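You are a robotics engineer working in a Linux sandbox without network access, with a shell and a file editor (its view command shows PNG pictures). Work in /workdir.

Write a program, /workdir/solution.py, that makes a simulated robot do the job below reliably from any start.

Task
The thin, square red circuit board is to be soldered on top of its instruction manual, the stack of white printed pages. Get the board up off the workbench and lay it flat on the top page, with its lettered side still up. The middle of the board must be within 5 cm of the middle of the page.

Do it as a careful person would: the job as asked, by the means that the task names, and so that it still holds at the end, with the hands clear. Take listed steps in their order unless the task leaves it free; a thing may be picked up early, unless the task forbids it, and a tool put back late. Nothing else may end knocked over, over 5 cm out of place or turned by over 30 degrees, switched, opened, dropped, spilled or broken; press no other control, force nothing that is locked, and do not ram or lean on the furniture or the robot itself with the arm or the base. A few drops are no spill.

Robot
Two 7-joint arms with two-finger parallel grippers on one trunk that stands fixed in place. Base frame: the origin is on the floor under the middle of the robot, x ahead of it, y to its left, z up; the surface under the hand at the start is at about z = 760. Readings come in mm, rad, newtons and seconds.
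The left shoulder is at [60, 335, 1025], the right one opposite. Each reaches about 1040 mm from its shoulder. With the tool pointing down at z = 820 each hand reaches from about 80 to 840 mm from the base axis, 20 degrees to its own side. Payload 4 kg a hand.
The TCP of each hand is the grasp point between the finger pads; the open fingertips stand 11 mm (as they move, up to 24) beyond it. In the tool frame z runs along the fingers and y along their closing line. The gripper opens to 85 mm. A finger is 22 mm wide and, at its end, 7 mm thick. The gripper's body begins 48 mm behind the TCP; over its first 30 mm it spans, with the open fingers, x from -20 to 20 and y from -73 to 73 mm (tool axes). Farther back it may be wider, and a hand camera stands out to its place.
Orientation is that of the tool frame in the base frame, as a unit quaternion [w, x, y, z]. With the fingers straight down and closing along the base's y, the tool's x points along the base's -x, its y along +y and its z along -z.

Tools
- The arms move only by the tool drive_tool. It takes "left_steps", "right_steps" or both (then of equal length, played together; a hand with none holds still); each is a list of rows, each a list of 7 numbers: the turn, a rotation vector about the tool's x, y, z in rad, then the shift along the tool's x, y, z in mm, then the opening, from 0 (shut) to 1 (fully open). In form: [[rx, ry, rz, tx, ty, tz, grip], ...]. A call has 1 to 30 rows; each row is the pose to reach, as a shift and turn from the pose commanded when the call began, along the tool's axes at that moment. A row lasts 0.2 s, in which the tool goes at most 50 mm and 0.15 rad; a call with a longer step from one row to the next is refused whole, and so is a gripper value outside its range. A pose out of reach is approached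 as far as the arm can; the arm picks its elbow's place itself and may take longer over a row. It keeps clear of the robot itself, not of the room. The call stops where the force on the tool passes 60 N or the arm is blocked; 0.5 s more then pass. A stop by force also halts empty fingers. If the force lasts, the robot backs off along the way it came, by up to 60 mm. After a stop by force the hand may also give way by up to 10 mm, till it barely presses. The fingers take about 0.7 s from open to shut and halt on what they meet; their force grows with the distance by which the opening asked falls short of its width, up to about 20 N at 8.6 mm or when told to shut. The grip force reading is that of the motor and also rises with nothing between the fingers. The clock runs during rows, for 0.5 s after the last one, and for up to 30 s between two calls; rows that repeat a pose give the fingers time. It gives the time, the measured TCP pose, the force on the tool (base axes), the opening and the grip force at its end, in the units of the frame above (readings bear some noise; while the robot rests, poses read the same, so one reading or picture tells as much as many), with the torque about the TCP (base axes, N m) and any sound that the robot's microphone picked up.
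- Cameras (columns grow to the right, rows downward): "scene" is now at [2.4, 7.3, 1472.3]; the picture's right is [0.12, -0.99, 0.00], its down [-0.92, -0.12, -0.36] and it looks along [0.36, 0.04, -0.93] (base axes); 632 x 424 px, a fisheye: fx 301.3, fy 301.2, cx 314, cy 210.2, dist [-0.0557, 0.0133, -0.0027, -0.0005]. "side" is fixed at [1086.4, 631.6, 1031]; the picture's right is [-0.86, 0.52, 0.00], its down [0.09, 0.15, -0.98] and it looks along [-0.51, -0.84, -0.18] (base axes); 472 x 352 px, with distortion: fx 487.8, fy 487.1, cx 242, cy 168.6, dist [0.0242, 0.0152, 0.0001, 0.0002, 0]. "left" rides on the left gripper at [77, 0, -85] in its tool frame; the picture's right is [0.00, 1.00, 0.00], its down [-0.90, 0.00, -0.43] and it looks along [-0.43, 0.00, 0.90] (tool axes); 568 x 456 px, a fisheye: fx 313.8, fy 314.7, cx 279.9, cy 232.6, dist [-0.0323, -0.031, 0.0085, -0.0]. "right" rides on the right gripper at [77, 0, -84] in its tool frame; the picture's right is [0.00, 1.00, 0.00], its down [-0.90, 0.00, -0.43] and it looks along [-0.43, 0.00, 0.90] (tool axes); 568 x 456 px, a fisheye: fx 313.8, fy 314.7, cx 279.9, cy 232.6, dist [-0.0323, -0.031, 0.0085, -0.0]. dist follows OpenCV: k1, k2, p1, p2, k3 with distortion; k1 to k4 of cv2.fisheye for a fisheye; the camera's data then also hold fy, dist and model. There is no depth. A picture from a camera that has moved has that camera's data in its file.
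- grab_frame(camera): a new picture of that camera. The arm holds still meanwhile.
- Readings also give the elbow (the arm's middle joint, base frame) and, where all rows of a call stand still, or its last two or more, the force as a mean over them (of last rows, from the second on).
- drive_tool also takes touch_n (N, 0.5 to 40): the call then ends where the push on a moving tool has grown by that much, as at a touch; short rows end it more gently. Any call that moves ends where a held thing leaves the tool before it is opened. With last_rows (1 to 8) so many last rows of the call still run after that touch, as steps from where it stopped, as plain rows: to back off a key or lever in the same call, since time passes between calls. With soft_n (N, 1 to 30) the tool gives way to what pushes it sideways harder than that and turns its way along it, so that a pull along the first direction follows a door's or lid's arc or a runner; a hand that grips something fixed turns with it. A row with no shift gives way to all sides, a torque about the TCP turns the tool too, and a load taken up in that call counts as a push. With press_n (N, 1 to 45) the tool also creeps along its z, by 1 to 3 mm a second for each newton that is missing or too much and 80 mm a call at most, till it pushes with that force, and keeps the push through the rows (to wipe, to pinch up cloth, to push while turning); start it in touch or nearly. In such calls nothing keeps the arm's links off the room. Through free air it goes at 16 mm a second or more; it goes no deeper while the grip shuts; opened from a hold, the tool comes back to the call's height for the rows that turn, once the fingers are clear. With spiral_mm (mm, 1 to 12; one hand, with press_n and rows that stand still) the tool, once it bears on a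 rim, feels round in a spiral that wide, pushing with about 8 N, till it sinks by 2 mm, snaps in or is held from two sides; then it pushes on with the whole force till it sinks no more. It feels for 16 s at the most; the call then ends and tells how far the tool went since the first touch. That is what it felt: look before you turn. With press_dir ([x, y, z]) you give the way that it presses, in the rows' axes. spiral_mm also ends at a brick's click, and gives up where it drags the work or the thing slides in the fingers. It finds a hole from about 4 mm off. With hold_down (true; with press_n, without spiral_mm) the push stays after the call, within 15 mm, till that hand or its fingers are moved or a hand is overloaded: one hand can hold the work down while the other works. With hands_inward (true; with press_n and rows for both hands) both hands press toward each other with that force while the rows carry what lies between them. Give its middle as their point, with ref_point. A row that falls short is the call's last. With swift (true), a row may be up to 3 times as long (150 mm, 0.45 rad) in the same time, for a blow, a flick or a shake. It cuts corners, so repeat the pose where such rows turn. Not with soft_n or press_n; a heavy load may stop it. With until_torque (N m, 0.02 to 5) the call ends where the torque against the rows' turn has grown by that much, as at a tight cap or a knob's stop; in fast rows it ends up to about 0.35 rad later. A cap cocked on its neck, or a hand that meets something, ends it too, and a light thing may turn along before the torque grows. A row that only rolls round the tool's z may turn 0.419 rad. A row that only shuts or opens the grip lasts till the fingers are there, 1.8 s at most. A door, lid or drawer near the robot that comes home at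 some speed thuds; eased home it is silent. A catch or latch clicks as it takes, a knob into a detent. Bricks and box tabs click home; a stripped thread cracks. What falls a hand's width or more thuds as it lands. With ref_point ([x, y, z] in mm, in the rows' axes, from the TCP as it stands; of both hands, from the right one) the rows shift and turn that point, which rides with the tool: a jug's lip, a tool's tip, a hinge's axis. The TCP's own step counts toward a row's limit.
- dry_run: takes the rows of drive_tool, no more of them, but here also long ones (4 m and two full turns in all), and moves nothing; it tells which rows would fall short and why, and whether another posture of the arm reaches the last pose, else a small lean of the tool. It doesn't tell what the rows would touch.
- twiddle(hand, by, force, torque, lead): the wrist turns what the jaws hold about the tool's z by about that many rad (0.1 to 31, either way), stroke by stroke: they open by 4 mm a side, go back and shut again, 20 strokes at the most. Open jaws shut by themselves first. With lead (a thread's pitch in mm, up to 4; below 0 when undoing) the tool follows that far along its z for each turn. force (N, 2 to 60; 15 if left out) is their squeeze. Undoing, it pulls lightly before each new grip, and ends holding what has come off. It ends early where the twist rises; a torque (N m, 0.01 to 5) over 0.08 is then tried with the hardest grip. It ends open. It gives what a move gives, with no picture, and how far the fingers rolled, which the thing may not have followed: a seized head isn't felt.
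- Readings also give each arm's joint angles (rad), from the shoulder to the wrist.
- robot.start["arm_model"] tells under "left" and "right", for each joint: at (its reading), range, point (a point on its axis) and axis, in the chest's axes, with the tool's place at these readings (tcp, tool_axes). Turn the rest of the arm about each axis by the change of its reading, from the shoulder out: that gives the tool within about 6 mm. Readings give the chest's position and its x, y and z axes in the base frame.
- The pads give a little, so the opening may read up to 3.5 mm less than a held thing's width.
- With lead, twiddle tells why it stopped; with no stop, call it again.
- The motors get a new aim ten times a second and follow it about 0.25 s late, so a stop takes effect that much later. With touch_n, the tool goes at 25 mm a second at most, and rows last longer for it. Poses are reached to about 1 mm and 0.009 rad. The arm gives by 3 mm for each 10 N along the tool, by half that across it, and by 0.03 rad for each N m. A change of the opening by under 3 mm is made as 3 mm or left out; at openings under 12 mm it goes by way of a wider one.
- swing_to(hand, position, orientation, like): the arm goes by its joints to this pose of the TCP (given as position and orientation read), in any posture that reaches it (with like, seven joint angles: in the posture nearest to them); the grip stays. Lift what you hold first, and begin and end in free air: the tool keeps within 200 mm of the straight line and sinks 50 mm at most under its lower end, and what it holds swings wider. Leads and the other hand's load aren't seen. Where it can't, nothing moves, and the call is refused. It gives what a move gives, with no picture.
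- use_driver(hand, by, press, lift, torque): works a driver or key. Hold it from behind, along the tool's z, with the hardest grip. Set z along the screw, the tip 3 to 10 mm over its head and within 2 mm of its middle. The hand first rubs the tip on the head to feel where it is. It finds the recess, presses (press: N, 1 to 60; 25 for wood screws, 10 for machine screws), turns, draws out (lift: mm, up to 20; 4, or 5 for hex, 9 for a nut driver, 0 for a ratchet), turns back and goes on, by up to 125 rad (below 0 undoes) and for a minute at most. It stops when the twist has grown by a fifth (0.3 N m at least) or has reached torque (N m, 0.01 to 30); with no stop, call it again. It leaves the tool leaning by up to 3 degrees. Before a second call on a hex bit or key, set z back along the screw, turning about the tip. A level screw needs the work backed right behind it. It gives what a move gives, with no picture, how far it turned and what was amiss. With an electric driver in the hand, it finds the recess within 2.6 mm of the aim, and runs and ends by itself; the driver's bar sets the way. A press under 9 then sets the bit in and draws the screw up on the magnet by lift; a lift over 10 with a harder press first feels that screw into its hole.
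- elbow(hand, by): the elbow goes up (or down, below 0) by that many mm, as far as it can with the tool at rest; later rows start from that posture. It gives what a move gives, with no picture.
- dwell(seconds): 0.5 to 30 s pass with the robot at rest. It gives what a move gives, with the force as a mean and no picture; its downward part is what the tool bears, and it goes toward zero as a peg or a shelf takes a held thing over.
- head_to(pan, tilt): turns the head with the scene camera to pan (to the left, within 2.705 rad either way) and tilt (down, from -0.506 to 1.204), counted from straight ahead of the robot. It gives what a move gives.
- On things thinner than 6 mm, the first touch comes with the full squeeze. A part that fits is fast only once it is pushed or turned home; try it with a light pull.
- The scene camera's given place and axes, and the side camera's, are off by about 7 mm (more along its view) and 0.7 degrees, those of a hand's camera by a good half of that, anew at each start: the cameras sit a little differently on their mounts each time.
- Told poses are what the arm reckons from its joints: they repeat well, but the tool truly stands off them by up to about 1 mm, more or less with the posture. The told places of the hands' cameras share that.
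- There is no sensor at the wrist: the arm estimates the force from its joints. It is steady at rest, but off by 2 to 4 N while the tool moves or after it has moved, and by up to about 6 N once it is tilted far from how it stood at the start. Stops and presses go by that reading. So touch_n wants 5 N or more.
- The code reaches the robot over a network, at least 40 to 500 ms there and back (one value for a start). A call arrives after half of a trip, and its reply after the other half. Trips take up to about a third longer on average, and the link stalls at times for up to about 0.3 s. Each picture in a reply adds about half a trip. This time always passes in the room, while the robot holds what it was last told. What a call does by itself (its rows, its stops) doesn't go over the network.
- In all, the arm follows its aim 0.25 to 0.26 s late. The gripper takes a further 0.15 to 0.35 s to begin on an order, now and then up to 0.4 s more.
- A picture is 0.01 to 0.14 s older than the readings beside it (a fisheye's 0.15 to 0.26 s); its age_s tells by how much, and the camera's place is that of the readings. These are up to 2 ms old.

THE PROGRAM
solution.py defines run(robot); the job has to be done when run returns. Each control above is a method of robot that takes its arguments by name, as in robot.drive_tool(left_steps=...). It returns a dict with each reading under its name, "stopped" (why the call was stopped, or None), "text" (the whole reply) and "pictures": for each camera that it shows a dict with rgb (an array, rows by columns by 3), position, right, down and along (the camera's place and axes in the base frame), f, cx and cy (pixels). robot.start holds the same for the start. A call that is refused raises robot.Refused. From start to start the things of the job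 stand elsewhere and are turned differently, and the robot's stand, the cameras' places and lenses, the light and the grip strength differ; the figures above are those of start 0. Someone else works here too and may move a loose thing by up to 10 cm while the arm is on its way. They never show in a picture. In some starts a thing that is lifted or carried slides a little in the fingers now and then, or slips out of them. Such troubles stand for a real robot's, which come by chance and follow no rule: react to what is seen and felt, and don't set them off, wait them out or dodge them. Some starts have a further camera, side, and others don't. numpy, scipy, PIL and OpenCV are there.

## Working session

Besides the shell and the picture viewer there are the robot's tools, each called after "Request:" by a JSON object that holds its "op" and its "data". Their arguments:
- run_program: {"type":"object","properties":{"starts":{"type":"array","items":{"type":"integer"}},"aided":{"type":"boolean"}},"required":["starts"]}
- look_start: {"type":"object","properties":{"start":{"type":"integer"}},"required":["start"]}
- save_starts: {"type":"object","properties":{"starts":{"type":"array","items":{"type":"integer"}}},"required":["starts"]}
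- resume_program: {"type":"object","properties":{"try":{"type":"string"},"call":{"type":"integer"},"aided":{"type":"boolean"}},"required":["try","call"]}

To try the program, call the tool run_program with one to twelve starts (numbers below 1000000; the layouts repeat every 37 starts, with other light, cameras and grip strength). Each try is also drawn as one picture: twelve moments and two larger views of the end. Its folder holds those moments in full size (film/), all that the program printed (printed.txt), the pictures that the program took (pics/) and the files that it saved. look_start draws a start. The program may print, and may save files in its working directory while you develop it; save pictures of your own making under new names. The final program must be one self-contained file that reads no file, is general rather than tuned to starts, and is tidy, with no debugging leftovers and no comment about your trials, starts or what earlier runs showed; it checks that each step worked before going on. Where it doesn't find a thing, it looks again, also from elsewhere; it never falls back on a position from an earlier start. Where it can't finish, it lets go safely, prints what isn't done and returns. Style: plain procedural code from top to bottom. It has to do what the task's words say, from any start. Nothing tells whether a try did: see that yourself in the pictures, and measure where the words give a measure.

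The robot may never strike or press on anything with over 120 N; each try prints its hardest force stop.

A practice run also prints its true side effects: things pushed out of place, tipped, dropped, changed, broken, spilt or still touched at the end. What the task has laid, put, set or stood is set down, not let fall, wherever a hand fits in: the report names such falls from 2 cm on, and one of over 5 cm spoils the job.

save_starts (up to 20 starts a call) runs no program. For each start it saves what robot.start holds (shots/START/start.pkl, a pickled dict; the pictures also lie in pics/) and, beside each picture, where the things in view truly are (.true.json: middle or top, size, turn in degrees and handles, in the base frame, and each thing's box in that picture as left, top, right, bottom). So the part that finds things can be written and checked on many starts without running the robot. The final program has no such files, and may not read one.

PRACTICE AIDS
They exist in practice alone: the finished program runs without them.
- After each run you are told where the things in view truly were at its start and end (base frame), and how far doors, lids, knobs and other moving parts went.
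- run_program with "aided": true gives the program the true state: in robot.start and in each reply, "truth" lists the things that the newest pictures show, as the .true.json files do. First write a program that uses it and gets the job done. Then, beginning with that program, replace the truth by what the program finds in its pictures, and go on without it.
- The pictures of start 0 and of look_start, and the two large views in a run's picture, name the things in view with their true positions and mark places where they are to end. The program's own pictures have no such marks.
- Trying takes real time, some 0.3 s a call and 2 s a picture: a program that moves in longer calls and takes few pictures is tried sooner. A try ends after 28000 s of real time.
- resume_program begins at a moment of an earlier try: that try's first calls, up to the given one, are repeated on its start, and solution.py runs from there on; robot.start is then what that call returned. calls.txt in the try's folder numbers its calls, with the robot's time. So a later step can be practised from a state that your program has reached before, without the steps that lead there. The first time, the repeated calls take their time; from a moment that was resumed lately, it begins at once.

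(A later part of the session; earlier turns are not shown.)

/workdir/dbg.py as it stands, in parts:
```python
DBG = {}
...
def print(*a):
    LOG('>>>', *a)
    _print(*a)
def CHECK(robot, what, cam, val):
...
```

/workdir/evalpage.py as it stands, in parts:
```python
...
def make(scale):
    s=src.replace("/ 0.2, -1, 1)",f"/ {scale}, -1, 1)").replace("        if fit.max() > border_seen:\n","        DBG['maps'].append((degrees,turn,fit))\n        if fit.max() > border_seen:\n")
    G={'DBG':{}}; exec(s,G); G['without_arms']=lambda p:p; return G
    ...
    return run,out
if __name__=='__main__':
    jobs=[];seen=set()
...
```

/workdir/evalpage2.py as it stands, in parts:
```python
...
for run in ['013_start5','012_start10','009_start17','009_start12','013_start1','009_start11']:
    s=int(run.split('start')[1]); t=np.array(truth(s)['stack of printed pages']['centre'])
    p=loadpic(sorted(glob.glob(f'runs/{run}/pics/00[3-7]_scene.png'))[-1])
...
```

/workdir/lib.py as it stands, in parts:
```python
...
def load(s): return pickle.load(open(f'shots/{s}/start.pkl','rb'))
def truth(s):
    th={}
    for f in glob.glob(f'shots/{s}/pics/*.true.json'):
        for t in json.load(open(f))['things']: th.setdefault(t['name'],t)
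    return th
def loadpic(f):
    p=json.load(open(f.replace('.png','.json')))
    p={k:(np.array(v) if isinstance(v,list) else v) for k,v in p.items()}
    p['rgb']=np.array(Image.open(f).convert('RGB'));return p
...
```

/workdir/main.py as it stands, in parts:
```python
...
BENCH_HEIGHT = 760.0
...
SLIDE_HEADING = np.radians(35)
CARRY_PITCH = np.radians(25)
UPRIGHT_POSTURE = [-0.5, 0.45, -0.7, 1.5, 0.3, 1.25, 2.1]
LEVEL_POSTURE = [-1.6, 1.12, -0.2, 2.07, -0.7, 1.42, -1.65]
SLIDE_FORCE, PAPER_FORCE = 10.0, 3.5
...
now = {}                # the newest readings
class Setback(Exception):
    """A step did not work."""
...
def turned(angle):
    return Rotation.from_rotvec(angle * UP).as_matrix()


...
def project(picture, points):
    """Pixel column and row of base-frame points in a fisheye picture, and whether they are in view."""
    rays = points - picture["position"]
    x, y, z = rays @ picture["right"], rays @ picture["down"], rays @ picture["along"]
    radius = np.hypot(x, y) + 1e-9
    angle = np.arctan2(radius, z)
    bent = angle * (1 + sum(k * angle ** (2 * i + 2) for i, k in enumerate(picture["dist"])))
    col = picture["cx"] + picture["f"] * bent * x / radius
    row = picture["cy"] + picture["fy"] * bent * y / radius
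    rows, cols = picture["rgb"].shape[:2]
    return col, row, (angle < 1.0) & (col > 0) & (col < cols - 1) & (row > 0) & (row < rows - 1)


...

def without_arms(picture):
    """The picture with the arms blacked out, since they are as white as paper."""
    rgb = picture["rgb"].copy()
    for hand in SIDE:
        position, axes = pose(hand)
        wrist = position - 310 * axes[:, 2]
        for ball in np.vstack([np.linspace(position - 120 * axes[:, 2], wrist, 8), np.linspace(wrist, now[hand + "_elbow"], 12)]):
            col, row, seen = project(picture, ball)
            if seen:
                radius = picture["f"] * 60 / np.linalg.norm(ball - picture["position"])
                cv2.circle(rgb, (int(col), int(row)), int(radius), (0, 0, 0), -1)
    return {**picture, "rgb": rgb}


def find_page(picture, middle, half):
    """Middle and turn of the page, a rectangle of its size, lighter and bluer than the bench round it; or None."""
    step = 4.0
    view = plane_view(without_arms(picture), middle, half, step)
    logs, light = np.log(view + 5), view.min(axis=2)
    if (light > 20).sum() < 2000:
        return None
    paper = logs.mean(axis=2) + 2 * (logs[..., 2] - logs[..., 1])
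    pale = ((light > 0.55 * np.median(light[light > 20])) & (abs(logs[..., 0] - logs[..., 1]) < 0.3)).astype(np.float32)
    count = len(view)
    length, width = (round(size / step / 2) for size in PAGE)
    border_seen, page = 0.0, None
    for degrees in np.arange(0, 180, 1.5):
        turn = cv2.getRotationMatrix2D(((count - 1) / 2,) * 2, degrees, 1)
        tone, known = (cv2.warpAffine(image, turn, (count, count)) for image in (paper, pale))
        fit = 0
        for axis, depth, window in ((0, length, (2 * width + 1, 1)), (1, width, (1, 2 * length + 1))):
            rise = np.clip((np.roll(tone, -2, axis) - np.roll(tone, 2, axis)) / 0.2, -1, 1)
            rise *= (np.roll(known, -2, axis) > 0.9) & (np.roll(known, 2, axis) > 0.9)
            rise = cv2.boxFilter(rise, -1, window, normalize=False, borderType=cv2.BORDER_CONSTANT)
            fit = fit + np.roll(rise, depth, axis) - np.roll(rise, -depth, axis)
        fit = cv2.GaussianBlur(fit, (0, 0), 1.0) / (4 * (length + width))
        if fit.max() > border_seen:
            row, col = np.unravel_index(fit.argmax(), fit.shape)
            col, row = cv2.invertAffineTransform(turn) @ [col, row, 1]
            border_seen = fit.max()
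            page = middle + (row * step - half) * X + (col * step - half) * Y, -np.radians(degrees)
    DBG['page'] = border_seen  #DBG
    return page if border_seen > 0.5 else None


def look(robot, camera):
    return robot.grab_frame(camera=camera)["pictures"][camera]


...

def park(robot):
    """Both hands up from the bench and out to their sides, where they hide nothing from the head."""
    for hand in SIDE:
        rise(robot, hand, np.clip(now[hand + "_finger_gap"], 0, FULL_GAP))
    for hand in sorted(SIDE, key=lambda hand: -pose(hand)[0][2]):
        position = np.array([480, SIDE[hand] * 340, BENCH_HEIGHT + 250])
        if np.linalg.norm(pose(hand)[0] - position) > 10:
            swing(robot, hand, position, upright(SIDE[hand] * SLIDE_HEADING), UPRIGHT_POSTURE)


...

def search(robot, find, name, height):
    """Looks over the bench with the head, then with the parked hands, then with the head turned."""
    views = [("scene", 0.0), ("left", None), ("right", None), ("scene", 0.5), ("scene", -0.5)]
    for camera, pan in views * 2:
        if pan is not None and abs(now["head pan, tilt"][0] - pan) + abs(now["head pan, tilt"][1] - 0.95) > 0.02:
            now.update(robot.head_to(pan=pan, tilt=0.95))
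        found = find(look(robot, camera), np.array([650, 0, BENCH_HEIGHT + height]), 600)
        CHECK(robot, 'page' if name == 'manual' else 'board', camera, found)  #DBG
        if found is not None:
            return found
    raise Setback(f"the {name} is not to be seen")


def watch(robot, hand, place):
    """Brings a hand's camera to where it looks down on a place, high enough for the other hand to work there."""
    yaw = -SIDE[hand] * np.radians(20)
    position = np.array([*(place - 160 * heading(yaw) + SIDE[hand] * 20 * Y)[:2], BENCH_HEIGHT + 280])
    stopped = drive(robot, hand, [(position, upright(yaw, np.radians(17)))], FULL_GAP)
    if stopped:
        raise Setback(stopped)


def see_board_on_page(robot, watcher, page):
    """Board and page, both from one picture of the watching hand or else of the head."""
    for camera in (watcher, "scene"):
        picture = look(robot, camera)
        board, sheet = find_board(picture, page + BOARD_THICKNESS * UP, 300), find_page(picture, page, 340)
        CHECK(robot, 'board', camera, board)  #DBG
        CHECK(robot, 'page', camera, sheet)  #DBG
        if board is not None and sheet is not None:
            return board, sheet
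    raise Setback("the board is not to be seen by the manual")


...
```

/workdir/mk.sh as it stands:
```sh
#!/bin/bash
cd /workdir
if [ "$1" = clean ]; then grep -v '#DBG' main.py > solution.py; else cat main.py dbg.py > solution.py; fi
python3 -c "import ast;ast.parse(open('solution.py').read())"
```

View /workdir/m.png

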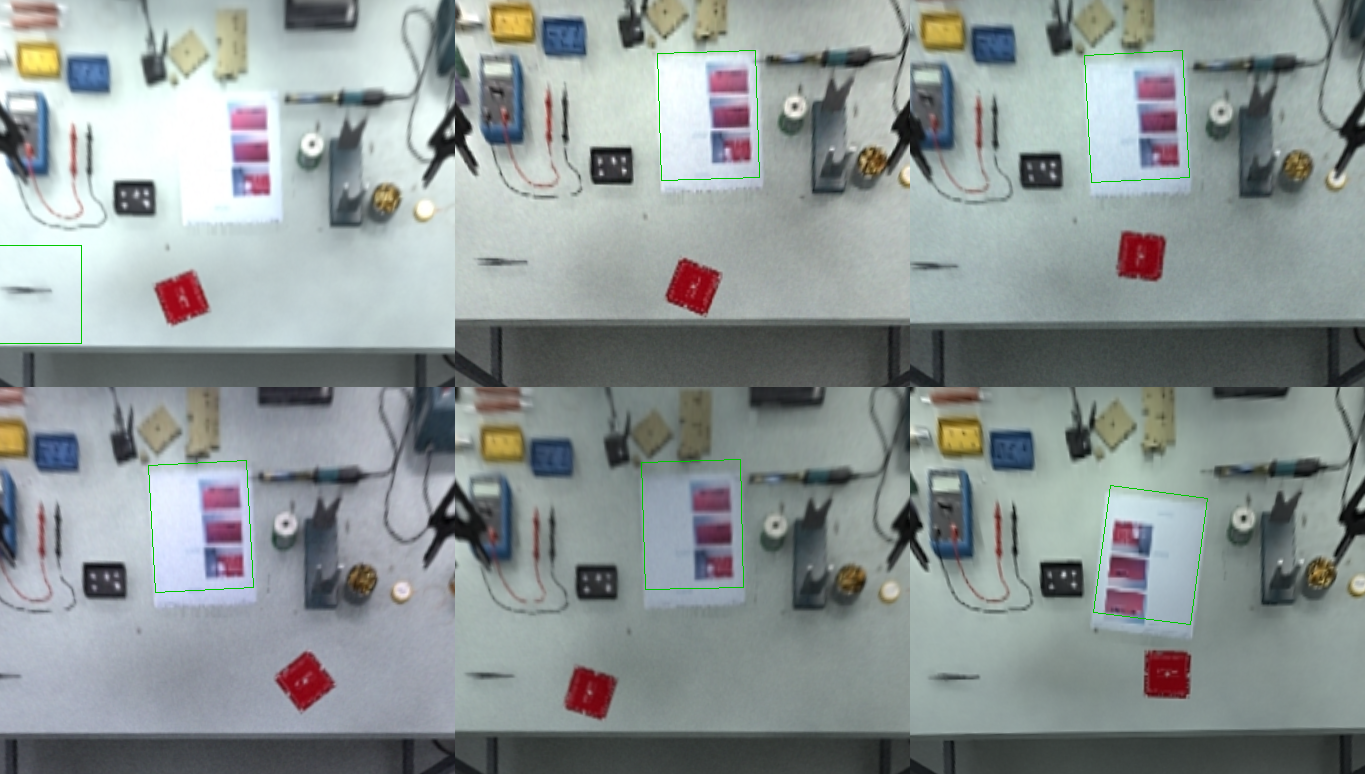

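```bash
cd /workdir && cat > evalpage3.py <<'E'
import os
from lib import *
from multiprocessing import Pool
src=open('main.py').read()
def make(scale):
    G={'DBG':{}}; exec(src.replace("/ 0.2, -1, 1)",f"/ {scale}, -1, 1)").replace("border_seen > 0.5","border_seen > 0"),G); G['without_arms']=lambda p:p; return G
Gs={k:make(k) for k in (0.2,0.12,0.08)}
def one(a):
    run,f=a; s=int(run.split('start')[1])%37
    t=np.array(truth(s)['stack of printed pages']['centre'])
    p=loadpic(f); out=[]
    for k,G in Gs.items():
        r=G['find_page'](p,t+[10,10,3],340)
        out.append((round(float(G['DBG']['page']),2),int(np.linalg.norm((r[0]-t)[:2]))))
    return run,f[-14:-4],out
if __name__=='__main__':
    jobs=[]
    for run in sorted(os.listdir('runs')):
        if int(run[:3]) not in (8,9,13): continue
        fs=[]
        for f in sorted(glob.glob(f'runs/{run}/pics/*_left.json')+glob.glob(f'runs/{run}/pics/*_right.json')):
            if 'true' in f or '/000_' in f: continue
            p=json.load(open(f))
            if p['position'][2]>1060 and abs(p['position'][1])<250: fs.append(f.replace('.json','.png'))
        jobs+=[(run,f) for f in fs[:3]]
    R=Pool(2).map(one,jobs)
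    print(len(R))
    for r in sorted(R,key=lambda r:r[2][1][0])[:14]: print(*r)
    print(np.max([[o[1] for o in r[2]] for r in R],axis=0),np.mean([[o[1] for o in r[2]] for r in R],axis=0))
E
OMP_NUM_THREADS=1 python3 evalpage3.py
```

```text
72
013_start1 /052_right [(0.6, 3), (0.61, 3), (0.62, 3)]
008_start3 /068_right [(0.62, 18), (0.69, 16), (0.74, 16)]
013_start19 s/052_left [(0.67, 7), (0.72, 6), (0.75, 7)]
008_start5 /058_right [(0.69, 7), (0.76, 7), (0.79, 7)]
009_start2 s/084_left [(0.71, 2), (0.76, 2), (0.77, 2)]
009_start12 s/157_left [(0.75, 6), (0.77, 6), (0.77, 6)]
009_start13 /053_right [(0.75, 0), (0.77, 0), (0.77, 0)]
009_start8 /053_right [(0.76, 2), (0.78, 2), (0.79, 2)]
009_start9 /053_right [(0.77, 8), (0.78, 8), (0.79, 8)]
009_start15 s/054_left [(0.76, 9), (0.79, 9), (0.79, 9)]
013_start5 /057_right [(0.7, 6), (0.79, 6), (0.81, 6)]
008_start16 /054_right [(0.76, 5), (0.8, 5), (0.81, 5)]
008_start9 /054_right [(0.78, 8), (0.8, 8), (0.81, 8)]
009_start7 /052_right [(0.78, 3), (0.8, 3), (0.81, 3)]
[18 16 16] [4.69444444 4.66666667 4.75      ]
```

```bash
cd /workdir && grep -nE "g (1\.[0-9]|0\.0) 3|inhand|>>>" runs/013_start24/log.txt | cut -c1-100,150-260; sed -n '/slipped out/,$p' runs/013_start24/log.txt | head -8 | cut -c1-200
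```

```text
57:52 drive r 1 {} t 116.3 [397.3, -416.7, 761.2] F [-0.5, -3.3, -2.5] g 1.6 36.1 q [-1.4, 1.5, -0.3
59:53 drive r 12 {} t 119.6 [419.4, -413.6, 818.0] F [0.1, -2.1, -3.3] g 1.6 35.6 q [-1.2, 1.0, -0.3
60:   # lifted scene None {'inhand': array([-27.1,   0.3,  38.6])} ([462.0, -401.0, 802.0], -36.0, 2
61:55 drive r 15 {} t 124.2 [544.5, -169.3, 817.3] F [-1.9, -2.0, -2.8] g 1.6 35.8 q [-0.7, 1.1, -0.
62:   # held left err [-6.2  1.6  0.1] -0.0 true [582.0, -146.0, 801.0] -20.0 25 {'fill': 0.61, 'siz}
63:   # page left None {'inhand': array([-27.1,   0.1,  38.5])} ([582.0, -146.0, 801.0], -20.0, 25, 
64:57 drive r 8 {} t 127.5 [634.9, -61.8, 816.9] F [-1.3, -2.3, -2.0] g 1.6 36.0 q [-0.3, 1.1, -0.6,
65:   # held left err [-4.9  2.6 -0.8] 3.9 true [678.0, -44.0, 800.0] -31.0 25 {'fill': 0.62, 'size'
66:   # page left None {'inhand': array([-25.4,   1.1,  42.6])} ([678.0, -44.0, 800.0], -31.0, 25, [
67:59 drive r 3 {'touch_n': 7} t 129.7 [633.3, -65.7, 810.3] F [-0.8, -1.6, -2.2] g 1.6 35.4 q [-0.3
68:   # down scene None {'inhand': array([-26.1,  -0. ,  43.3])} ([677.0, -48.0, 792.0], -31.0, 25, 
170:154 drive r 1 {} t 346.3 [397.7, -410.8, 761.0] F [-1.3, -2.8, -2.7] g 1.6 35.6 q [-1.4, 1.5, -0
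171:155 drive r 12 {} t 349.6 [419.8, -407.9, 817.6] F [-1.5, -1.8, -2.0] g 1.6 35.8 q [-1.2, 1.0, -
172:   # lifted scene None {'inhand': array([-27.8,   0.6,  38.5])} ([463.0, -396.0, 802.0], -36.0, 
173:157 drive r 18 {} t 354.4 [562.6, -166.7, 816.9] F [-1.2, -1.9, -1.9] g 0.0 34.6 q [-0.6, 1.1, - 16 (right hand): the held thing left the tool; the commanded 
174:>>> Setback: the board has slipped out of the fingers
176:159 drive r 4 {} t 356.7 [562.9, -167.1, 832.4] F [-1.2, -1.1, -3.1] g 0.0 34.5 q [-0.6, 1.1, -0
177:160 drive r 3 {} t 358.2 [561.9, -166.1, 919.9] F [-1.1, -1.2, -2.4] g 0.0 33.7 q [-0.6, 0.8, -0
179:162 swing r 0 {} t 375.2 [480.4, -340.5, 1010.2] F [-0.6, 1.8, -0.1] g 0.0 35.0 q [-0.6, 0.4, -0
226:204 drive r 1 {} t 461.1 [396.6, -415.0, 761.0] F [0.2, -2.6, -1.9] g 1.6 35.8 q [-1.4, 1.5, -0.
227:205 drive r 12 {} t 464.4 [419.0, -411.4, 818.3] F [-2.1, -2.0, -2.1] g 1.6 36.2 q [-1.2, 1.0, -
228:   # lifted scene None {'inhand': array([-28.9,   0. ,  38.7])} ([463.0, -400.0, 802.0], -36.0, 
229:207 drive r 18 {} t 469.6 [578.7, -129.4, 816.3] F [-1.0, -2.3, -1.2] g 1.6 36.0 q [-0.6, 1.1, -
230:   # held left err [-4.9  2.3 -0.2] 1.5 true [617.0, -104.0, 799.0] -18.0 25 {'fill': 0.62, 'siz}
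231:   # page left err [-6.4  4.   3. ] true [845.0, -10.0, 762.0] -178.0 [[839.0, -12.0], [846.0, -. ,  40.8])}
232:209 drive r 13 {} t 473.8 [799.5, -25.0, 818.8] F [0.0, -1.7, -1.4] g 1.6 36.2 q [-0.2, 1.3, -0.
233:   # held left err [-1.8  2.6 -1.4] 3.4 true [844.0, -8.0, 801.0] -32.0 25 {'fill': 0.61, 'size'
234:   # page left err [-6.4  4.   3. ] true [845.0, -10.0, 762.0] -178.0 [[839.0, -12.0], [846.0, -.8,  43.2])}
235:211 drive r 3 {'touch_n': 7} t 476.0 [795.4, -25.9, 811.1] F [-0.9, -0.4, -1.0] g 1.6 36.0 q [-0
236:   # down scene None {'inhand': array([-26.3,   1.2,  43.7])} ([840.0, -8.0, 794.0], -32.0, 25, 
248:>>> The board lies on the middle of the top page.
>>> Setback: the board has slipped out of the fingers
   # setback scene None {} ([598.0, -145.0, 761.0], -26.0, 0, [760.0, 762.0])
159 drive r 4 {} t 356.7 [562.9, -167.1, 832.4] F [-1.2, -1.1, -3.1] g 0.0 34.5 q [-0.6, 1.1, -0.6, 1.9, -1.3, 0.6, -1.9] ez 1228  
160 drive r 3 {} t 358.2 [561.9, -166.1, 919.9] F [-1.1, -1.2, -2.4] g 0.0 33.7 q [-0.6, 0.8, -0.6, 1.9, -1.2, 0.7, -2.2] ez 1306  
161 swing l 0 {} t 361.3 [480.0, 339.8, 1009.9] F [1.5, -1.7, 0.3] g 85.1 0.0 q [-0.6, 0.4, -0.8, 1.6, 0.3, 1.3, 2.2] ez 1411  
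162 swing r 0 {} t 375.2 [480.4, -340.5, 1010.2] F [-0.6, 1.8, -0.1] g 0.0 35.0 q [-0.6, 0.4, -0.8, 1.6, 0.3, 1.3, 2.3] ez 1414  
   # board scene err [1.2 3.  0.6] 1.4 true [598.0, -145.0, 761.0] -26.0 0 {'fill': 0.72, 'size': 97.42}
   # page scene err [-2.4  4.1  3. ] true [845.0, -10.0, 762.0] -178.0 [] {'page': 0.79}
```

```bash
cd /workdir && cp main.py main_v4.py && python3 - <<'E'
s=open('main.py').read()
def rep(a,b):
    global s
    assert s.count(a)==1,(s.count(a),a)
    s=s.replace(a,b)
rep("/ 0.2, -1, 1)","/ 0.12, -1, 1)")
rep("border_seen > 0.5 else","border_seen > 0.56 else")
rep('''def park(robot):
    """Both hands up from the bench and out to their sides, where they hide nothing from the head."""
''','''def turn_head(robot, pan):
    if not np.allclose(now["head pan, tilt"], (pan, HEAD_TILT), atol=0.02):
        now.update(robot.head_to(pan=pan, tilt=HEAD_TILT))


def park(robot):
    """The head straight ahead, and both hands up and out to their sides, where they hide nothing from it."""
    turn_head(robot, 0.0)
''')
rep("CARRY_PITCH = np.radians(25)\n","CARRY_PITCH = np.radians(25)\nHEAD_TILT = 0.95\n")
a=s.index('def search('); b=s.index('def watch('); c=s.index('def see_board_on_page')
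s=s[:a]+s[b:c]+'''def search(robot, find, name, height):
    """Looks over the bench with the head, then with the hands from above, then with the head turned."""
    middle = np.array([650, 0, BENCH_HEIGHT + height])
    views = [("scene", 0.0), ("left", 120), ("right", 120), ("left", -120), ("scene", 0.5), ("scene", -0.5)]
    for camera, aim in views:
        if camera == "scene":
            turn_head(robot, aim)
        else:
            watch(robot, camera, middle + aim * X)
        found = find(look(robot, camera), middle, 600)
        CHECK(robot, 'page' if name == 'manual' else 'board', camera, found)  #DBG
        park(robot)
        if found is not None:
            return found
    raise Setback(f"the {name} is not to be seen")


'''+s[c:]
open('main.py','w').write(s)
E
grep -h "# edge" runs/013*/log.txt runs/009*/*.txt runs/008*/*.txt | grep -o "'edge': [0-9.]*" | sort | uniq -c | head -12; grep -h "# board" runs/013*/log.txt runs/009*/*.txt | grep -o "^   # board [a-z]* \|'fill': [0-9.]*" | grep fill | sort | uniq -c | head -8
```

```text
      1 'edge': 0.1
      1 'edge': 0.14
      1 'edge': 0.17
      3 'edge': 0.18
      1 'edge': 0.2
      1 'edge': 0.21
      3 'edge': 0.22
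     17 'edge': 0.23
      7 'edge': 0.24
     13 'edge': 0.25
      8 'edge': 0.26
      8 'edge': 0.27
      1 'fill': 0.43
      1 'fill': 0.48
      3 'fill': 0.53
      1 'fill': 0.55
      1 'fill': 0.56
      5 'fill': 0.57
      6 'fill': 0.58
      9 'fill': 0.59
```

```bash
cd /workdir && grep -E "'edge': 0\.(1|2)[0-9]?\}" runs/013*/log.txt runs/009*/log.txt | grep -E "'edge': 0\.(1[0-9]?|2|21)\}" | cut -c1-200; grep -E "'fill': 0\.4" runs/013*/log.txt runs/009*/log.txt | cut -c1-200
```

```text
runs/009_start11/log.txt:   # edge right (array([ 374.1, -387.9,  759.8]), array([1., 0., 0.])) {'edge': 0.21} ([394.0, -391.0, 761.0], 55.0, 0, [760.0, 762.0])
runs/009_start12/log.txt:   # edge right (array([387.7, -75.2, 760. ]), array([1., 0., 0.])) {'edge': 0.14} ([591.0, -74.0, 761.0], 159.0, 0, [760.0, 762.0])
runs/009_start14/log.txt:   # edge left (array([383. , 199.8, 760. ]), array([1., 0., 0.])) {'edge': 0.17} ([537.0, 202.0, 761.0], -92.0, 0, [760.0, 762.0])
runs/009_start6/log.txt:   # edge right (array([ 319.9, -125.6,  760. ]), array([1., 0., 0.])) {'edge': 0.2} ([493.0, -123.0, 761.0], -89.0, 0, [760.0, 762.0])
runs/009_start6/log.txt:   # edge right (array([319.7, -76.8, 760. ]), array([1., 0., 0.])) {'edge': 0.18} ([512.0, -74.0, 761.0], -88.0, 0, [760.0, 762.0])
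runs/009_start9/log.txt:   # edge left (array([377.7, 123. , 760. ]), array([ 1., -0.,  0.])) {'edge': 0.18} ([589.0, 122.0, 761.0], -24.0, 0, [760.0, 762.0])
runs/013_start24/log.txt:   # board right err [-0.7  1.7  0.6] -0.3 true [534.0, -200.0, 761.0] -2.0 0 {'fill': 0.48, 'size': 98.14}
runs/009_start2/log.txt:   # board right err [ 4.4 -3.4  0.3] 0.3 true [467.0, -462.0, 761.0] 65.0 0 {'fill': 0.43, 'size': 100.61}
```

```bash
cd /workdir && ./mk.sh
```

```text
(no output)
```

Request:
{"op": "run_program", "data": {"starts": [5,0,23,25,40,46,53,55,47,79,86,88], "aided": true}}

```text
start 5: the program ran to its end; ended at 103 s after 56 calls; force stops 0; side effects: none; picture: runs/014_start5/film.png
truly, at the start (base frame, mm): heater board middle [487.0, 98.0, 761.0], turned 21.0 degrees; stack of printed pages middle [795.0, -10.0, 762.0], turned -178.0 degrees; piece of solder wire middle [705.0, -145.0, 760.0], turned -2.0 degrees; brass wool tip cleaner middle [685.0, -345.0, 781.0], turned -90.0 degrees; tweezer leg middle [498.0, 432.0, 765.0], turned to -0.0 degrees (shut 0.0, open 4.0); tweezers middle [502.0, 442.0, 765.0], turned -90.0 degrees; iron rest middle [740.0, -265.0, 793.0], turned -90.0 degrees; two-pin header middle [686.0, 223.0, 766.0], turned -43.0 degrees; black test lead middle [680.0, 358.0, 766.0]; three-pin header middle [689.0, 175.0, 766.0], turned 31.0 degrees; black parts tray middle [700.0, 200.0, 768.0], turned -90.0 degrees; red test lead middle [699.0, 366.0, 768.0]; three-pin header middle [711.0, 197.0, 766.0], turned -6.0 degrees; solder wick reel middle [683.0, -456.0, 764.0], turned -80.0 degrees; solder reel middle [771.0, -191.0, 774.0], turned -168.0 degrees; instruction page middle [792.0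, -11.0, 765.0], its own corners [[927.0, 102.0, 765.0], [648.0, 91.0, 765.0], [657.0, -125.0, 765.0], [936.0, -114.0, 765.0]], 100% lying open
truly, at the end (base frame, mm): heater board middle [789.0, -8.0, 766.0], turned 35.0 degrees; stack of printed pages middle [795.0, -10.0, 762.0], turned -178.0 degrees; three-pin header middle [689.0, 175.0, 766.0], turned 31.0 degrees; black parts tray middle [700.0, 200.0, 768.0], turned -90.0 degrees; two-pin header middle [686.0, 223.0, 766.0], turned -43.0 degrees; three-pin header middle [711.0, 197.0, 766.0], turned -6.0 degrees; black test lead middle [680.0, 358.0, 766.0]; red test lead middle [699.0, 366.0, 768.0]; black test probe middle [815.0, 300.0, 766.0], turned 180.0 degrees; instruction page middle [793.0, -12.0, 765.0], its own corners [[928.0, 102.0, 765.0], [649.0, 89.0, 765.0], [658.0, -126.0, 765.0], [937.0, -114.0, 765.0]], 100% lying open; red test probe middle [815.0, 335.0, 766.0], turned 180.0 degrees; instruction page middle [799.0, -13.0, 765.0], its own corners [[935.0, 100.0, 765.0], [656.0, 89.0, 765.0], [664.0, -127.0, 765.0], [943.0, -116.0, 765.0]], 100% lying open; near crocodile clip middle [912.0, 123.0, 844.0], turned to -0.0 degrees (shut -70.0, open 70.0); near clip jaw middle [916.0, 119.0, 855.0], turned to -0.0 degrees (shut 0.0, open 22.0); piece of solder wire middle [705.0, -145.0, 760.0], turned -2.0 degrees; near arm link middle [917.0, 135.0, 822.0], turned to -0.0 degrees (shut -60.0, open 60.0)
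truly, parts that move: tweezer leg turns from 0 (shut) to 4 (open) degrees: -0 at the start, -0 to -0 on the way, -0 at the end; near clip jaw turns from 0 (shut) to 22 (open) degrees: -0 at the start, -0 to -0 on the way, -0 at the end; near crocodile clip turns from -70 (shut) to 70 (open) degrees: -0 at the start, -0 to -0 on the way, -0 at the end; near arm link turns from -60 (shut) to 60 (open) degrees: -0 at the start, -0 to -0 on the way, -0 at the end; cross bar turns from -90 (shut) to 90 (open) degrees: 0 at the start, 0 to 0 on the way, 0 at the end
The board lies on the middle of the top page.

start 0: the program ran to its end; ended at 99 s after 56 calls; force stops 0; side effects: none; picture: runs/014_start0/film.png
truly, at the start (base frame, mm): heater board middle [495.0, -97.0, 761.0], turned -145.0 degrees; stack of printed pages middle [795.0, 40.0, 762.0], turned -178.0 degrees; three-pin header middle [689.0, 225.0, 766.0], turned 31.0 degrees; two-pin header middle [714.0, 225.0, 766.0], turned -90.0 degrees; black parts tray middle [700.0, 250.0, 768.0], turned -90.0 degrees; two-pin header middle [686.0, 273.0, 766.0], turned -43.0 degrees; three-pin header middle [711.0, 247.0, 766.0], turned -6.0 degrees; brass wool tip cleaner middle [685.0, -295.0, 781.0], turned -90.0 degrees; two-pin header middle [711.0, 276.0, 766.0], turned -80.0 degrees; piece of solder wire middle [705.0, -95.0, 760.0], turned -2.0 degrees; iron rest middle [740.0, -215.0, 793.0], turned -90.0 degrees; solder wick reel middle [683.0, -406.0, 764.0], turned -80.0 degrees; instruction page middle [792.0, 39.0, 765.0], its own corners [[927.0, 152.0, 765.0], [648.0, 141.0, 765.0], [657.0, -75.0, 765.0], [936.0, -64.0, 765.0]], 100% lying open; instruction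 page middle [799.0, 37.0, 765.0], its own corners [[935.0, 150.0, 765.0], [655.0, 140.0, 765.0], [663.0, -75.0, 765.0], [942.0, -66.0, 765.0]], 100% lying open; solder reel middle [771.0, -141.0, 774.0], turned -168.0 degrees; black test lead middle [680.0, 408.0, 766.0]
truly, at the end (base frame, mm): heater board middle [795.0, 39.0, 766.0], turned -127.0 degrees; stack of printed pages middle [795.0, 40.0, 762.0], turned -178.0 degrees; piece of solder wire middle [705.0, -95.0, 760.0], turned -2.0 degrees; iron rest middle [740.0, -215.0, 793.0], turned -90.0 degrees; solder reel middle [771.0, -141.0, 774.0], turned -168.0 degrees; brass wool tip cleaner middle [685.0, -295.0, 781.0], turned -90.0 degrees; instruction page middle [793.0, 40.0, 765.0], its own corners [[929.0, 152.0, 765.0], [650.0, 143.0, 765.0], [657.0, -72.0, 765.0], [936.0, -64.0, 765.0]], 100% lying open; instruction page middle [799.0, 38.0, 765.0], its own corners [[936.0, 150.0, 765.0], [657.0, 143.0, 765.0], [663.0, -73.0, 765.0], [942.0, -66.0, 765.0]], 100% lying open; three-pin header middle [689.0, 225.0, 766.0], turned 31.0 degrees; two-pin header middle [714.0, 225.0, 766.0], turned -90.0 degrees; solder wick reel middle [683.0, -406.0, 764.0], turned -80.0 degrees; three-pin header middle [711.0, 247.0, 766.0], turned -6.0 degrees; black parts tray middle [700.0, 250.0, 768.0], turned -90.0 degrees; two-pin header middle [686.0, 273.0, 766.0], turned -43.0 degrees; two-pin header middle [711.0, 276.0, 766.0], turned -80.0 degrees; near clip jaw middle [916.0, 169.0, 855.0], turned to -0.0 degrees (shut 0.0, open 22.0)
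truly, parts that move: hot plate switch slides from 0 (shut) to 12 (open) mm: 0 at the start, 0 to 0 on the way, 0 at the end; tweezer leg turns from 0 (shut) to 4 (open) degrees: -0 at the start, -0 to -0 on the way, -0 at the end; near clip jaw turns from 0 (shut) to 22 (open) degrees: -0 at the start, -0 to -0 on the way, -0 at the end; near crocodile clip turns from -70 (shut) to 70 (open) degrees: -0 at the start, -0 to -0 on the way, -0 at the end; near arm link turns from -60 (shut) to 60 (open) degrees: -0 at the start, -0 to -0 on the way, -0 at the end
The board lies on the middle of the top page.

start 23: the program ran to its end; ended at 108 s after 63 calls; force stops 0; side effects: none; picture: runs/014_start23/film.png
truly, at the start (base frame, mm): heater board middle [506.0, -196.0, 761.0], turned -107.0 degrees; stack of printed pages middle [795.0, -10.0, 762.0], turned -178.0 degrees; three-pin header middle [689.0, 175.0, 766.0], turned 31.0 degrees; black parts tray middle [700.0, 200.0, 768.0], turned -90.0 degrees; three-pin header middle [711.0, 197.0, 766.0], turned -6.0 degrees; black test lead middle [680.0, 358.0, 766.0]; red test lead middle [699.0, 366.0, 768.0]; brass wool tip cleaner middle [685.0, -345.0, 781.0], turned -90.0 degrees; tweezers middle [502.0, 442.0, 765.0], turned -90.0 degrees; tweezer leg middle [498.0, 432.0, 765.0], turned to -0.0 degrees (shut 0.0, open 4.0); instruction page middle [792.0, -11.0, 765.0], its own corners [[927.0, 102.0, 765.0], [648.0, 91.0, 765.0], [657.0, -125.0, 765.0], [936.0, -114.0, 765.0]], 100% lying open; black test probe middle [815.0, 300.0, 766.0], turned 180.0 degrees; piece of solder wire middle [705.0, -145.0, 760.0], turned -2.0 degrees; iron rest middle [740.0, -265.0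, 793.0], turned -90.0 degrees; instruction page middle [799.0, -13.0, 765.0], its own corners [[935.0, 100.0, 765.0], [655.0, 90.0, 765.0], [663.0, -125.0, 765.0], [942.0, -116.0, 765.0]], 100% lying open; solder wick reel middle [683.0, -456.0, 764.0], turned -80.0 degrees
truly, at the end (base frame, mm): heater board middle [797.0, -10.0, 766.0], turned -125.0 degrees; stack of printed pages middle [795.0, -10.0, 762.0], turned -178.0 degrees; piece of solder wire middle [705.0, -145.0, 760.0], turned -2.0 degrees; iron rest middle [740.0, -265.0, 793.0], turned -90.0 degrees; solder reel middle [771.0, -191.0, 774.0], turned -168.0 degrees; brass wool tip cleaner middle [685.0, -345.0, 781.0], turned -90.0 degrees; instruction page middle [793.0, -11.0, 765.0], its own corners [[929.0, 102.0, 765.0], [650.0, 93.0, 765.0], [657.0, -123.0, 765.0], [936.0, -114.0, 765.0]], 100% lying open; instruction page middle [799.0, -12.0, 765.0], its own corners [[936.0, 100.0, 765.0], [657.0, 92.0, 765.0], [663.0, -124.0, 765.0], [942.0, -116.0, 765.0]], 100% lying open; three-pin header middle [689.0, 175.0, 766.0], turned 31.0 degrees; solder wick reel middle [683.0, -456.0, 764.0], turned -80.0 degrees; three-pin header middle [711.0, 197.0, 766.0], turned -6.0 degrees; black parts tray middle [700.0, 200.0, 768.0], turned -90.0 degrees; two-pin header middle [686.0, 223.0, 766.0], turned -43.0 degrees; soldering iron middle [920.0, -234.0, 771.0], turned -90.0 degrees; two-pin header middle [711.0, 226.0, 766.0], turned -80.0 degrees; near clip jaw middle [916.0, 119.0, 855.0], turned to -0.0 degrees (shut 0.0, open 22.0)
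truly, parts that move: tweezer leg turns from 0 (shut) to 4 (open) degrees: -0 at the start, -0 to -0 on the way, -0 at the end; hot plate switch slides from 0 (shut) to 12 (open) mm: 0 at the start, 0 to 0 on the way, 0 at the end; near clip jaw turns from 0 (shut) to 22 (open) degrees: -0 at the start, -0 to -0 on the way, -0 at the end; near crocodile clip turns from -70 (shut) to 70 (open) degrees: -0 at the start, -0 to -0 on the way, -0 at the end; near arm link turns from -60 (shut) to 60 (open) degrees: -0 at the start, -0 to -0 on the way, -0 at the end
The board lies on the middle of the top page.

start 25: the program ran to its end; ended at 91 s after 55 calls; force stops 0; side effects: none; picture: runs/014_start25/film.png
truly, at the start (base frame, mm): heater board middle [483.0, 145.0, 761.0], turned -55.0 degrees; stack of printed pages middle [745.0, -10.0, 762.0], turned -178.0 degrees; black test lead middle [630.0, 358.0, 766.0]; red test lead middle [649.0, 366.0, 768.0]; tweezers middle [452.0, 442.0, 765.0], turned -90.0 degrees; tweezer leg middle [448.0, 432.0, 765.0], turned to -0.0 degrees (shut 0.0, open 4.0); black parts tray middle [650.0, 200.0, 768.0], turned -90.0 degrees; piece of solder wire middle [655.0, -145.0, 760.0], turned -2.0 degrees; three-pin header middle [661.0, 197.0, 766.0], turned -6.0 degrees; three-pin header middle [639.0, 175.0, 766.0], turned 31.0 degrees; black test probe middle [765.0, 300.0, 766.0], turned 180.0 degrees; red test probe middle [765.0, 335.0, 766.0], turned 180.0 degrees; iron rest middle [690.0, -265.0, 793.0], turned -90.0 degrees; multimeter dial middle [772.0, 430.0, 798.0], turned to 0.0 degrees (shut 0.0, open 135.0); solder reel middle [721.0, -191.0, 774.0], turned -168.0 degrees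; brass wool tip cleaner middle [635.0, -345.0, 781.0], turned -90.0 degrees
truly, at the end (base frame, mm): heater board middle [743.0, -12.0, 766.0], turned -56.0 degrees; stack of printed pages middle [745.0, -10.0, 762.0], turned -178.0 degrees; three-pin header middle [639.0, 175.0, 766.0], turned 31.0 degrees; black parts tray middle [650.0, 200.0, 768.0], turned -90.0 degrees; three-pin header middle [661.0, 197.0, 766.0], turned -6.0 degrees; black test lead middle [630.0, 358.0, 766.0]; red test lead middle [649.0, 366.0, 768.0]; black test probe middle [765.0, 300.0, 766.0], turned 180.0 degrees; red test probe middle [765.0, 335.0, 766.0], turned 180.0 degrees; instruction page middle [743.0, -12.0, 765.0], its own corners [[878.0, 102.0, 765.0], [599.0, 91.0, 765.0], [608.0, -125.0, 765.0], [887.0, -114.0, 765.0]], 100% lying open; instruction page middle [750.0, -13.0, 765.0], its own corners [[886.0, 99.0, 765.0], [606.0, 90.0, 765.0], [614.0, -126.0, 765.0], [893.0, -116.0, 765.0]], 100% lying open; near crocodile clip middle [862.0, 123.0, 844.0], turned to -0.0 degrees (shut -70.0, open 70.0); near clip jaw middle [866.0, 119.0, 855.0], turned to -0.0 degrees (shut 0.0, open 22.0); piece of solder wire middle [655.0, -145.0, 760.0], turned -2.0 degrees; near arm link middle [867.0, 135.0, 822.0], turned to -0.0 degrees (shut -60.0, open 60.0); solder reel middle [721.0, -191.0, 774.0], turned -168.0 degrees
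truly, parts that move: tweezer leg turns from 0 (shut) to 4 (open) degrees: -0 at the start, -0 to -0 on the way, -0 at the end; multimeter dial turns from 0 (shut) to 135 (open) degrees: 0 at the start, 0 to 0 on the way, 0 at the end; hot plate switch slides from 0 (shut) to 12 (open) mm: 0 at the start, 0 to 0 on the way, 0 at the end; near clip jaw turns from 0 (shut) to 22 (open) degrees: -0 at the start, -0 to -0 on the way, -0 at the end; near crocodile clip turns from -70 (shut) to 70 (open) degrees: -0 at the start, -0 to -0 on the way, -0 at the end; near arm link turns from -60 (shut) to 60 (open) degrees: -0 at the start, -0 to -0 on the way, -0 at the end; cross bar turns from -90 (shut) to 90 (open) degrees: 0 at the start, 0 to 0 on the way, 0 at the end; magnifier arm turns from -50 (shut) to 50 (open) degrees: -0 at the start, -0 to -0 on the way, -0 at the end
The board lies on the middle of the top page.

start 40: the program ran to its end; ended at 109 s after 56 calls; force stops 0; side effects: none; picture: runs/014_start40/film.png
truly, at the start (base frame, mm): heater board middle [523.0, 97.0, 761.0], turned 114.0 degrees; stack of printed pages middle [795.0, -10.0, 762.0], turned -178.0 degrees; tweezer leg middle [498.0, 432.0, 765.0], turned to -0.0 degrees (shut 0.0, open 4.0); tweezers middle [502.0, 442.0, 765.0], turned -90.0 degrees; brass wool tip cleaner middle [685.0, -345.0, 781.0], turned -90.0 degrees; piece of solder wire middle [705.0, -145.0, 760.0], turned -2.0 degrees; iron rest middle [740.0, -265.0, 793.0], turned -90.0 degrees; two-pin header middle [686.0, 223.0, 766.0], turned -43.0 degrees; black test lead middle [680.0, 358.0, 766.0]; three-pin header middle [689.0, 175.0, 766.0], turned 31.0 degrees; black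 parts tray middle [700.0, 200.0, 768.0], turned -90.0 degrees; red test lead middle [699.0, 366.0, 768.0]; two-pin header middle [711.0, 226.0, 766.0], turned -80.0 degrees; three-pin header middle [711.0, 197.0, 766.0], turned -6.0 degrees; solder wick reel middle [683.0, -456.0, 764.0], turned -80.0 degrees; two-pin header middle [714.0, 175.0, 766.0], turned -90.0 degrees
truly, at the end (base frame, mm): heater board middle [793.0, -11.0, 766.0], turned 123.0 degrees; stack of printed pages middle [795.0, -10.0, 762.0], turned -178.0 degrees; three-pin header middle [689.0, 175.0, 766.0], turned 31.0 degrees; two-pin header middle [686.0, 223.0, 766.0], turned -43.0 degrees; black parts tray middle [700.0, 200.0, 768.0], turned -90.0 degrees; two-pin header middle [714.0, 175.0, 766.0], turned -90.0 degrees; three-pin header middle [711.0, 197.0, 766.0], turned -6.0 degrees; two-pin header middle [711.0, 226.0, 766.0], turned -80.0 degrees; black test lead middle [680.0, 358.0, 766.0]; red test lead middle [699.0, 366.0, 768.0]; black test probe middle [815.0, 300.0, 766.0], turned 180.0 degrees; red test probe middle [815.0, 335.0, 766.0], turned 180.0 degrees; instruction page middle [792.0, -11.0, 765.0], its own corners [[927.0, 102.0, 765.0], [648.0, 91.0, 765.0], [657.0, -125.0, 765.0], [936.0, -114.0, 765.0]], 100% lying open; piece of solder wire middle [705.0, -145.0, 760.0], turned -2.0 degrees; near crocodile clip middle [912.0, 123.0, 844.0], turned to -0.0 degrees (shut -70.0, open 70.0); instruction page middle [799.0, -13.0, 765.0], its own corners [[935.0, 100.0, 765.0], [655.0, 90.0, 765.0], [663.0, -125.0, 765.0], [942.0, -116.0, 765.0]], 100% lying open
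truly, parts that move: tweezer leg turns from 0 (shut) to 4 (open) degrees: -0 at the start, -0 to -0 on the way, -0 at the end; near clip jaw turns from 0 (shut) to 22 (open) degrees: -0 at the start, -0 to -0 on the way, -0 at the end; near crocodile clip turns from -70 (shut) to 70 (open) degrees: -0 at the start, -0 to -0 on the way, -0 at the end; near arm link turns from -60 (shut) to 60 (open) degrees: -0 at the start, -0 to -0 on the way, -0 at the end
The board lies on the middle of the top page.

start 46: the program ran to its end; ended at 95 s after 55 calls; force stops 0; side effects: none; picture: runs/014_start46/film.png
truly, at the start (base frame, mm): heater board middle [589.0, 122.0, 761.0], turned -24.0 degrees; stack of printed pages middle [795.0, -60.0, 762.0], turned -178.0 degrees; piece of solder wire middle [705.0, -195.0, 760.0], turned -2.0 degrees; black test lead middle [680.0, 308.0, 766.0]; red test lead middle [699.0, 316.0, 768.0]; tweezers middle [502.0, 392.0, 765.0], turned -90.0 degrees; tweezer leg middle [498.0, 382.0, 765.0], turned to -0.0 degrees (shut 0.0, open 4.0); two-pin header middle [686.0, 173.0, 766.0], turned -43.0 degrees; iron rest middle [740.0, -315.0, 793.0], turned -90.0 degrees; two-pin header middle [711.0, 176.0, 766.0], turned -80.0 degrees; black parts tray middle [700.0, 150.0, 768.0], turned -90.0 degrees; brass wool tip cleaner middle [685.0, -395.0, 781.0], turned -90.0 degrees; three-pin header middle [689.0, 125.0, 766.0], turned 31.0 degrees; three-pin header middle [711.0, 147.0, 766.0], turned -6.0 degrees; solder reel middle [771.0, -241.0, 774.0], turned -168.0 degrees; two-pin header middle [714.0, 125.0, 766.0], turned -90.0 degrees
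truly, at the end (base frame, mm): heater board middle [797.0, -68.0, 766.0], turned -54.0 degrees; stack of printed pages middle [795.0, -60.0, 762.0], turned -178.0 degrees; three-pin header middle [689.0, 125.0, 766.0], turned 31.0 degrees; black parts tray middle [700.0, 150.0, 768.0], turned -90.0 degrees; two-pin header middle [686.0, 173.0, 766.0], turned -43.0 degrees; two-pin header middle [714.0, 125.0, 766.0], turned -90.0 degrees; three-pin header middle [711.0, 147.0, 766.0], turned -6.0 degrees; two-pin header middle [711.0, 176.0, 766.0], turned -80.0 degrees; black test lead middle [680.0, 308.0, 766.0]; red test lead middle [699.0, 316.0, 768.0]; black test probe middle [815.0, 250.0, 766.0], turned 180.0 degrees; red test probe middle [815.0, 285.0, 766.0], turned 180.0 degrees; instruction page middle [794.0, -62.0, 765.0], its own corners [[930.0, 51.0, 765.0], [651.0, 41.0, 765.0], [658.0, -175.0, 765.0], [937.0, -165.0, 765.0]], 100% lying open; instruction page middle [801.0, -63.0, 765.0], its own corners [[937.0, 49.0, 765.0], [658.0, 41.0, 765.0], [664.0, -175.0, 765.0], [943.0, -167.0, 765.0]], 100% lying open; near crocodile clip middle [912.0, 73.0, 844.0], turned to -0.0 degrees (shut -70.0, open 70.0); near clip jaw middle [916.0, 69.0, 855.0], turned to -0.0 degrees (shut 0.0, open 22.0)
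truly, parts that move: tweezer leg turns from 0 (shut) to 4 (open) degrees: -0 at the start, -0 to -0 on the way, -0 at the end; near crocodile clip turns from -70 (shut) to 70 (open) degrees: -0 at the start, -0 to -0 on the way, -0 at the end; near clip jaw turns from 0 (shut) to 22 (open) degrees: -0 at the start, -0 to -0 on the way, -0 at the end; near arm link turns from -60 (shut) to 60 (open) degrees: -0 at the start, -0 to -0 on the way, -0 at the end
The board lies on the middle of the top page.

start 53: the program ran to its end; ended at 124 s after 71 calls; force stops 0; side effects: none; picture: runs/014_start53/film.png
truly, at the start (base frame, mm): heater board middle [632.0, 224.0, 761.0], turned -173.0 degrees; stack of printed pages middle [789.0, 42.0, 762.0], turned -1.0 degrees; tweezer leg middle [548.0, 482.0, 765.0], turned to -0.0 degrees (shut 0.0, open 4.0); tweezers middle [552.0, 492.0, 765.0], turned -90.0 degrees; piece of solder wire middle [755.0, -95.0, 760.0], turned -2.0 degrees; black test lead middle [730.0, 408.0, 766.0]; instruction page middle [785.0, 46.0, 765.0], its own corners [[643.0, -59.0, 765.0], [922.0, -66.0, 765.0], [927.0, 150.0, 765.0], [648.0, 157.0, 765.0]], 100% lying open; brass wool tip cleaner middle [735.0, -295.0, 781.0], turned -90.0 degrees; instruction page middle [792.0, 44.0, 765.0], its own corners [[650.0, -62.0, 765.0], [930.0, -66.0, 765.0], [933.0, 149.0, 765.0], [654.0, 154.0, 765.0]], 100% lying open; iron rest middle [790.0, -215.0, 793.0], turned -90.0 degrees; red test lead middle [749.0, 416.0, 768.0]; black parts tray middle [750.0, 250.0, 768.0], turned -90.0 degrees; solder reel middle [821.0, -141.0, 774.0], turned -168.0 degrees; solder wick reel middle [733.0, -406.0, 764.0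], turned -80.0 degrees; black test probe middle [865.0, 350.0, 766.0], turned 180.0 degrees; red test probe middle [865.0, 385.0, 766.0], turned 180.0 degrees
truly, at the end (base frame, mm): heater board middle [785.0, 44.0, 766.0], turned -146.0 degrees; stack of printed pages middle [789.0, 42.0, 762.0], turned -1.0 degrees; two-pin header middle [736.0, 273.0, 766.0], turned -43.0 degrees; black parts tray middle [750.0, 250.0, 768.0], turned -90.0 degrees; two-pin header middle [761.0, 276.0, 766.0], turned -80.0 degrees; black test lead middle [730.0, 408.0, 766.0]; red test lead middle [749.0, 416.0, 768.0]; instruction page middle [786.0, 46.0, 765.0], its own corners [[644.0, -59.0, 765.0], [923.0, -66.0, 765.0], [928.0, 150.0, 765.0], [649.0, 157.0, 765.0]], 100% lying open; instruction page middle [792.0, 45.0, 765.0], its own corners [[650.0, -61.0, 765.0], [930.0, -66.0, 765.0], [934.0, 150.0, 765.0], [654.0, 155.0, 765.0]], 100% lying open; black test probe middle [865.0, 350.0, 766.0], turned 180.0 degrees; piece of solder wire middle [755.0, -95.0, 760.0], turned -2.0 degrees; red test probe middle [865.0, 385.0, 766.0], turned 180.0 degrees; tweezers middle [552.0, 492.0, 765.0], turned -90.0 degrees; tweezer leg middle [548.0, 482.0, 765.0], turned to -0.0 degrees (shut 0.0, open 4.0); near crocodile clip middle [962.0, 173.0, 844.0], turned to -0.0 degrees (shut -70.0, open 70.0); near clip jaw middle [966.0, 169.0, 855.0], turned to -0.0 degrees (shut 0.0, open 22.0)
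truly, parts that move: tweezer leg turns from 0 (shut) to 4 (open) degrees: -0 at the start, -0 to -0 on the way, -0 at the end; hot plate switch slides from 0 (shut) to 12 (open) mm: 0 at the start, 0 to 0 on the way, 0 at the end; near crocodile clip turns from -70 (shut) to 70 (open) degrees: -0 at the start, -0 to -0 on the way, -0 at the end; near clip jaw turns from 0 (shut) to 22 (open) degrees: -0 at the start, -0 to -0 on the way, -0 at the end; near arm link turns from -60 (shut) to 60 (open) degrees: -0 at the start, -0 to -0 on the way, -0 at the end; multimeter dial turns from 0 (shut) to 135 (open) degrees: 0 at the start, 0 to 0 on the way, 0 at the end
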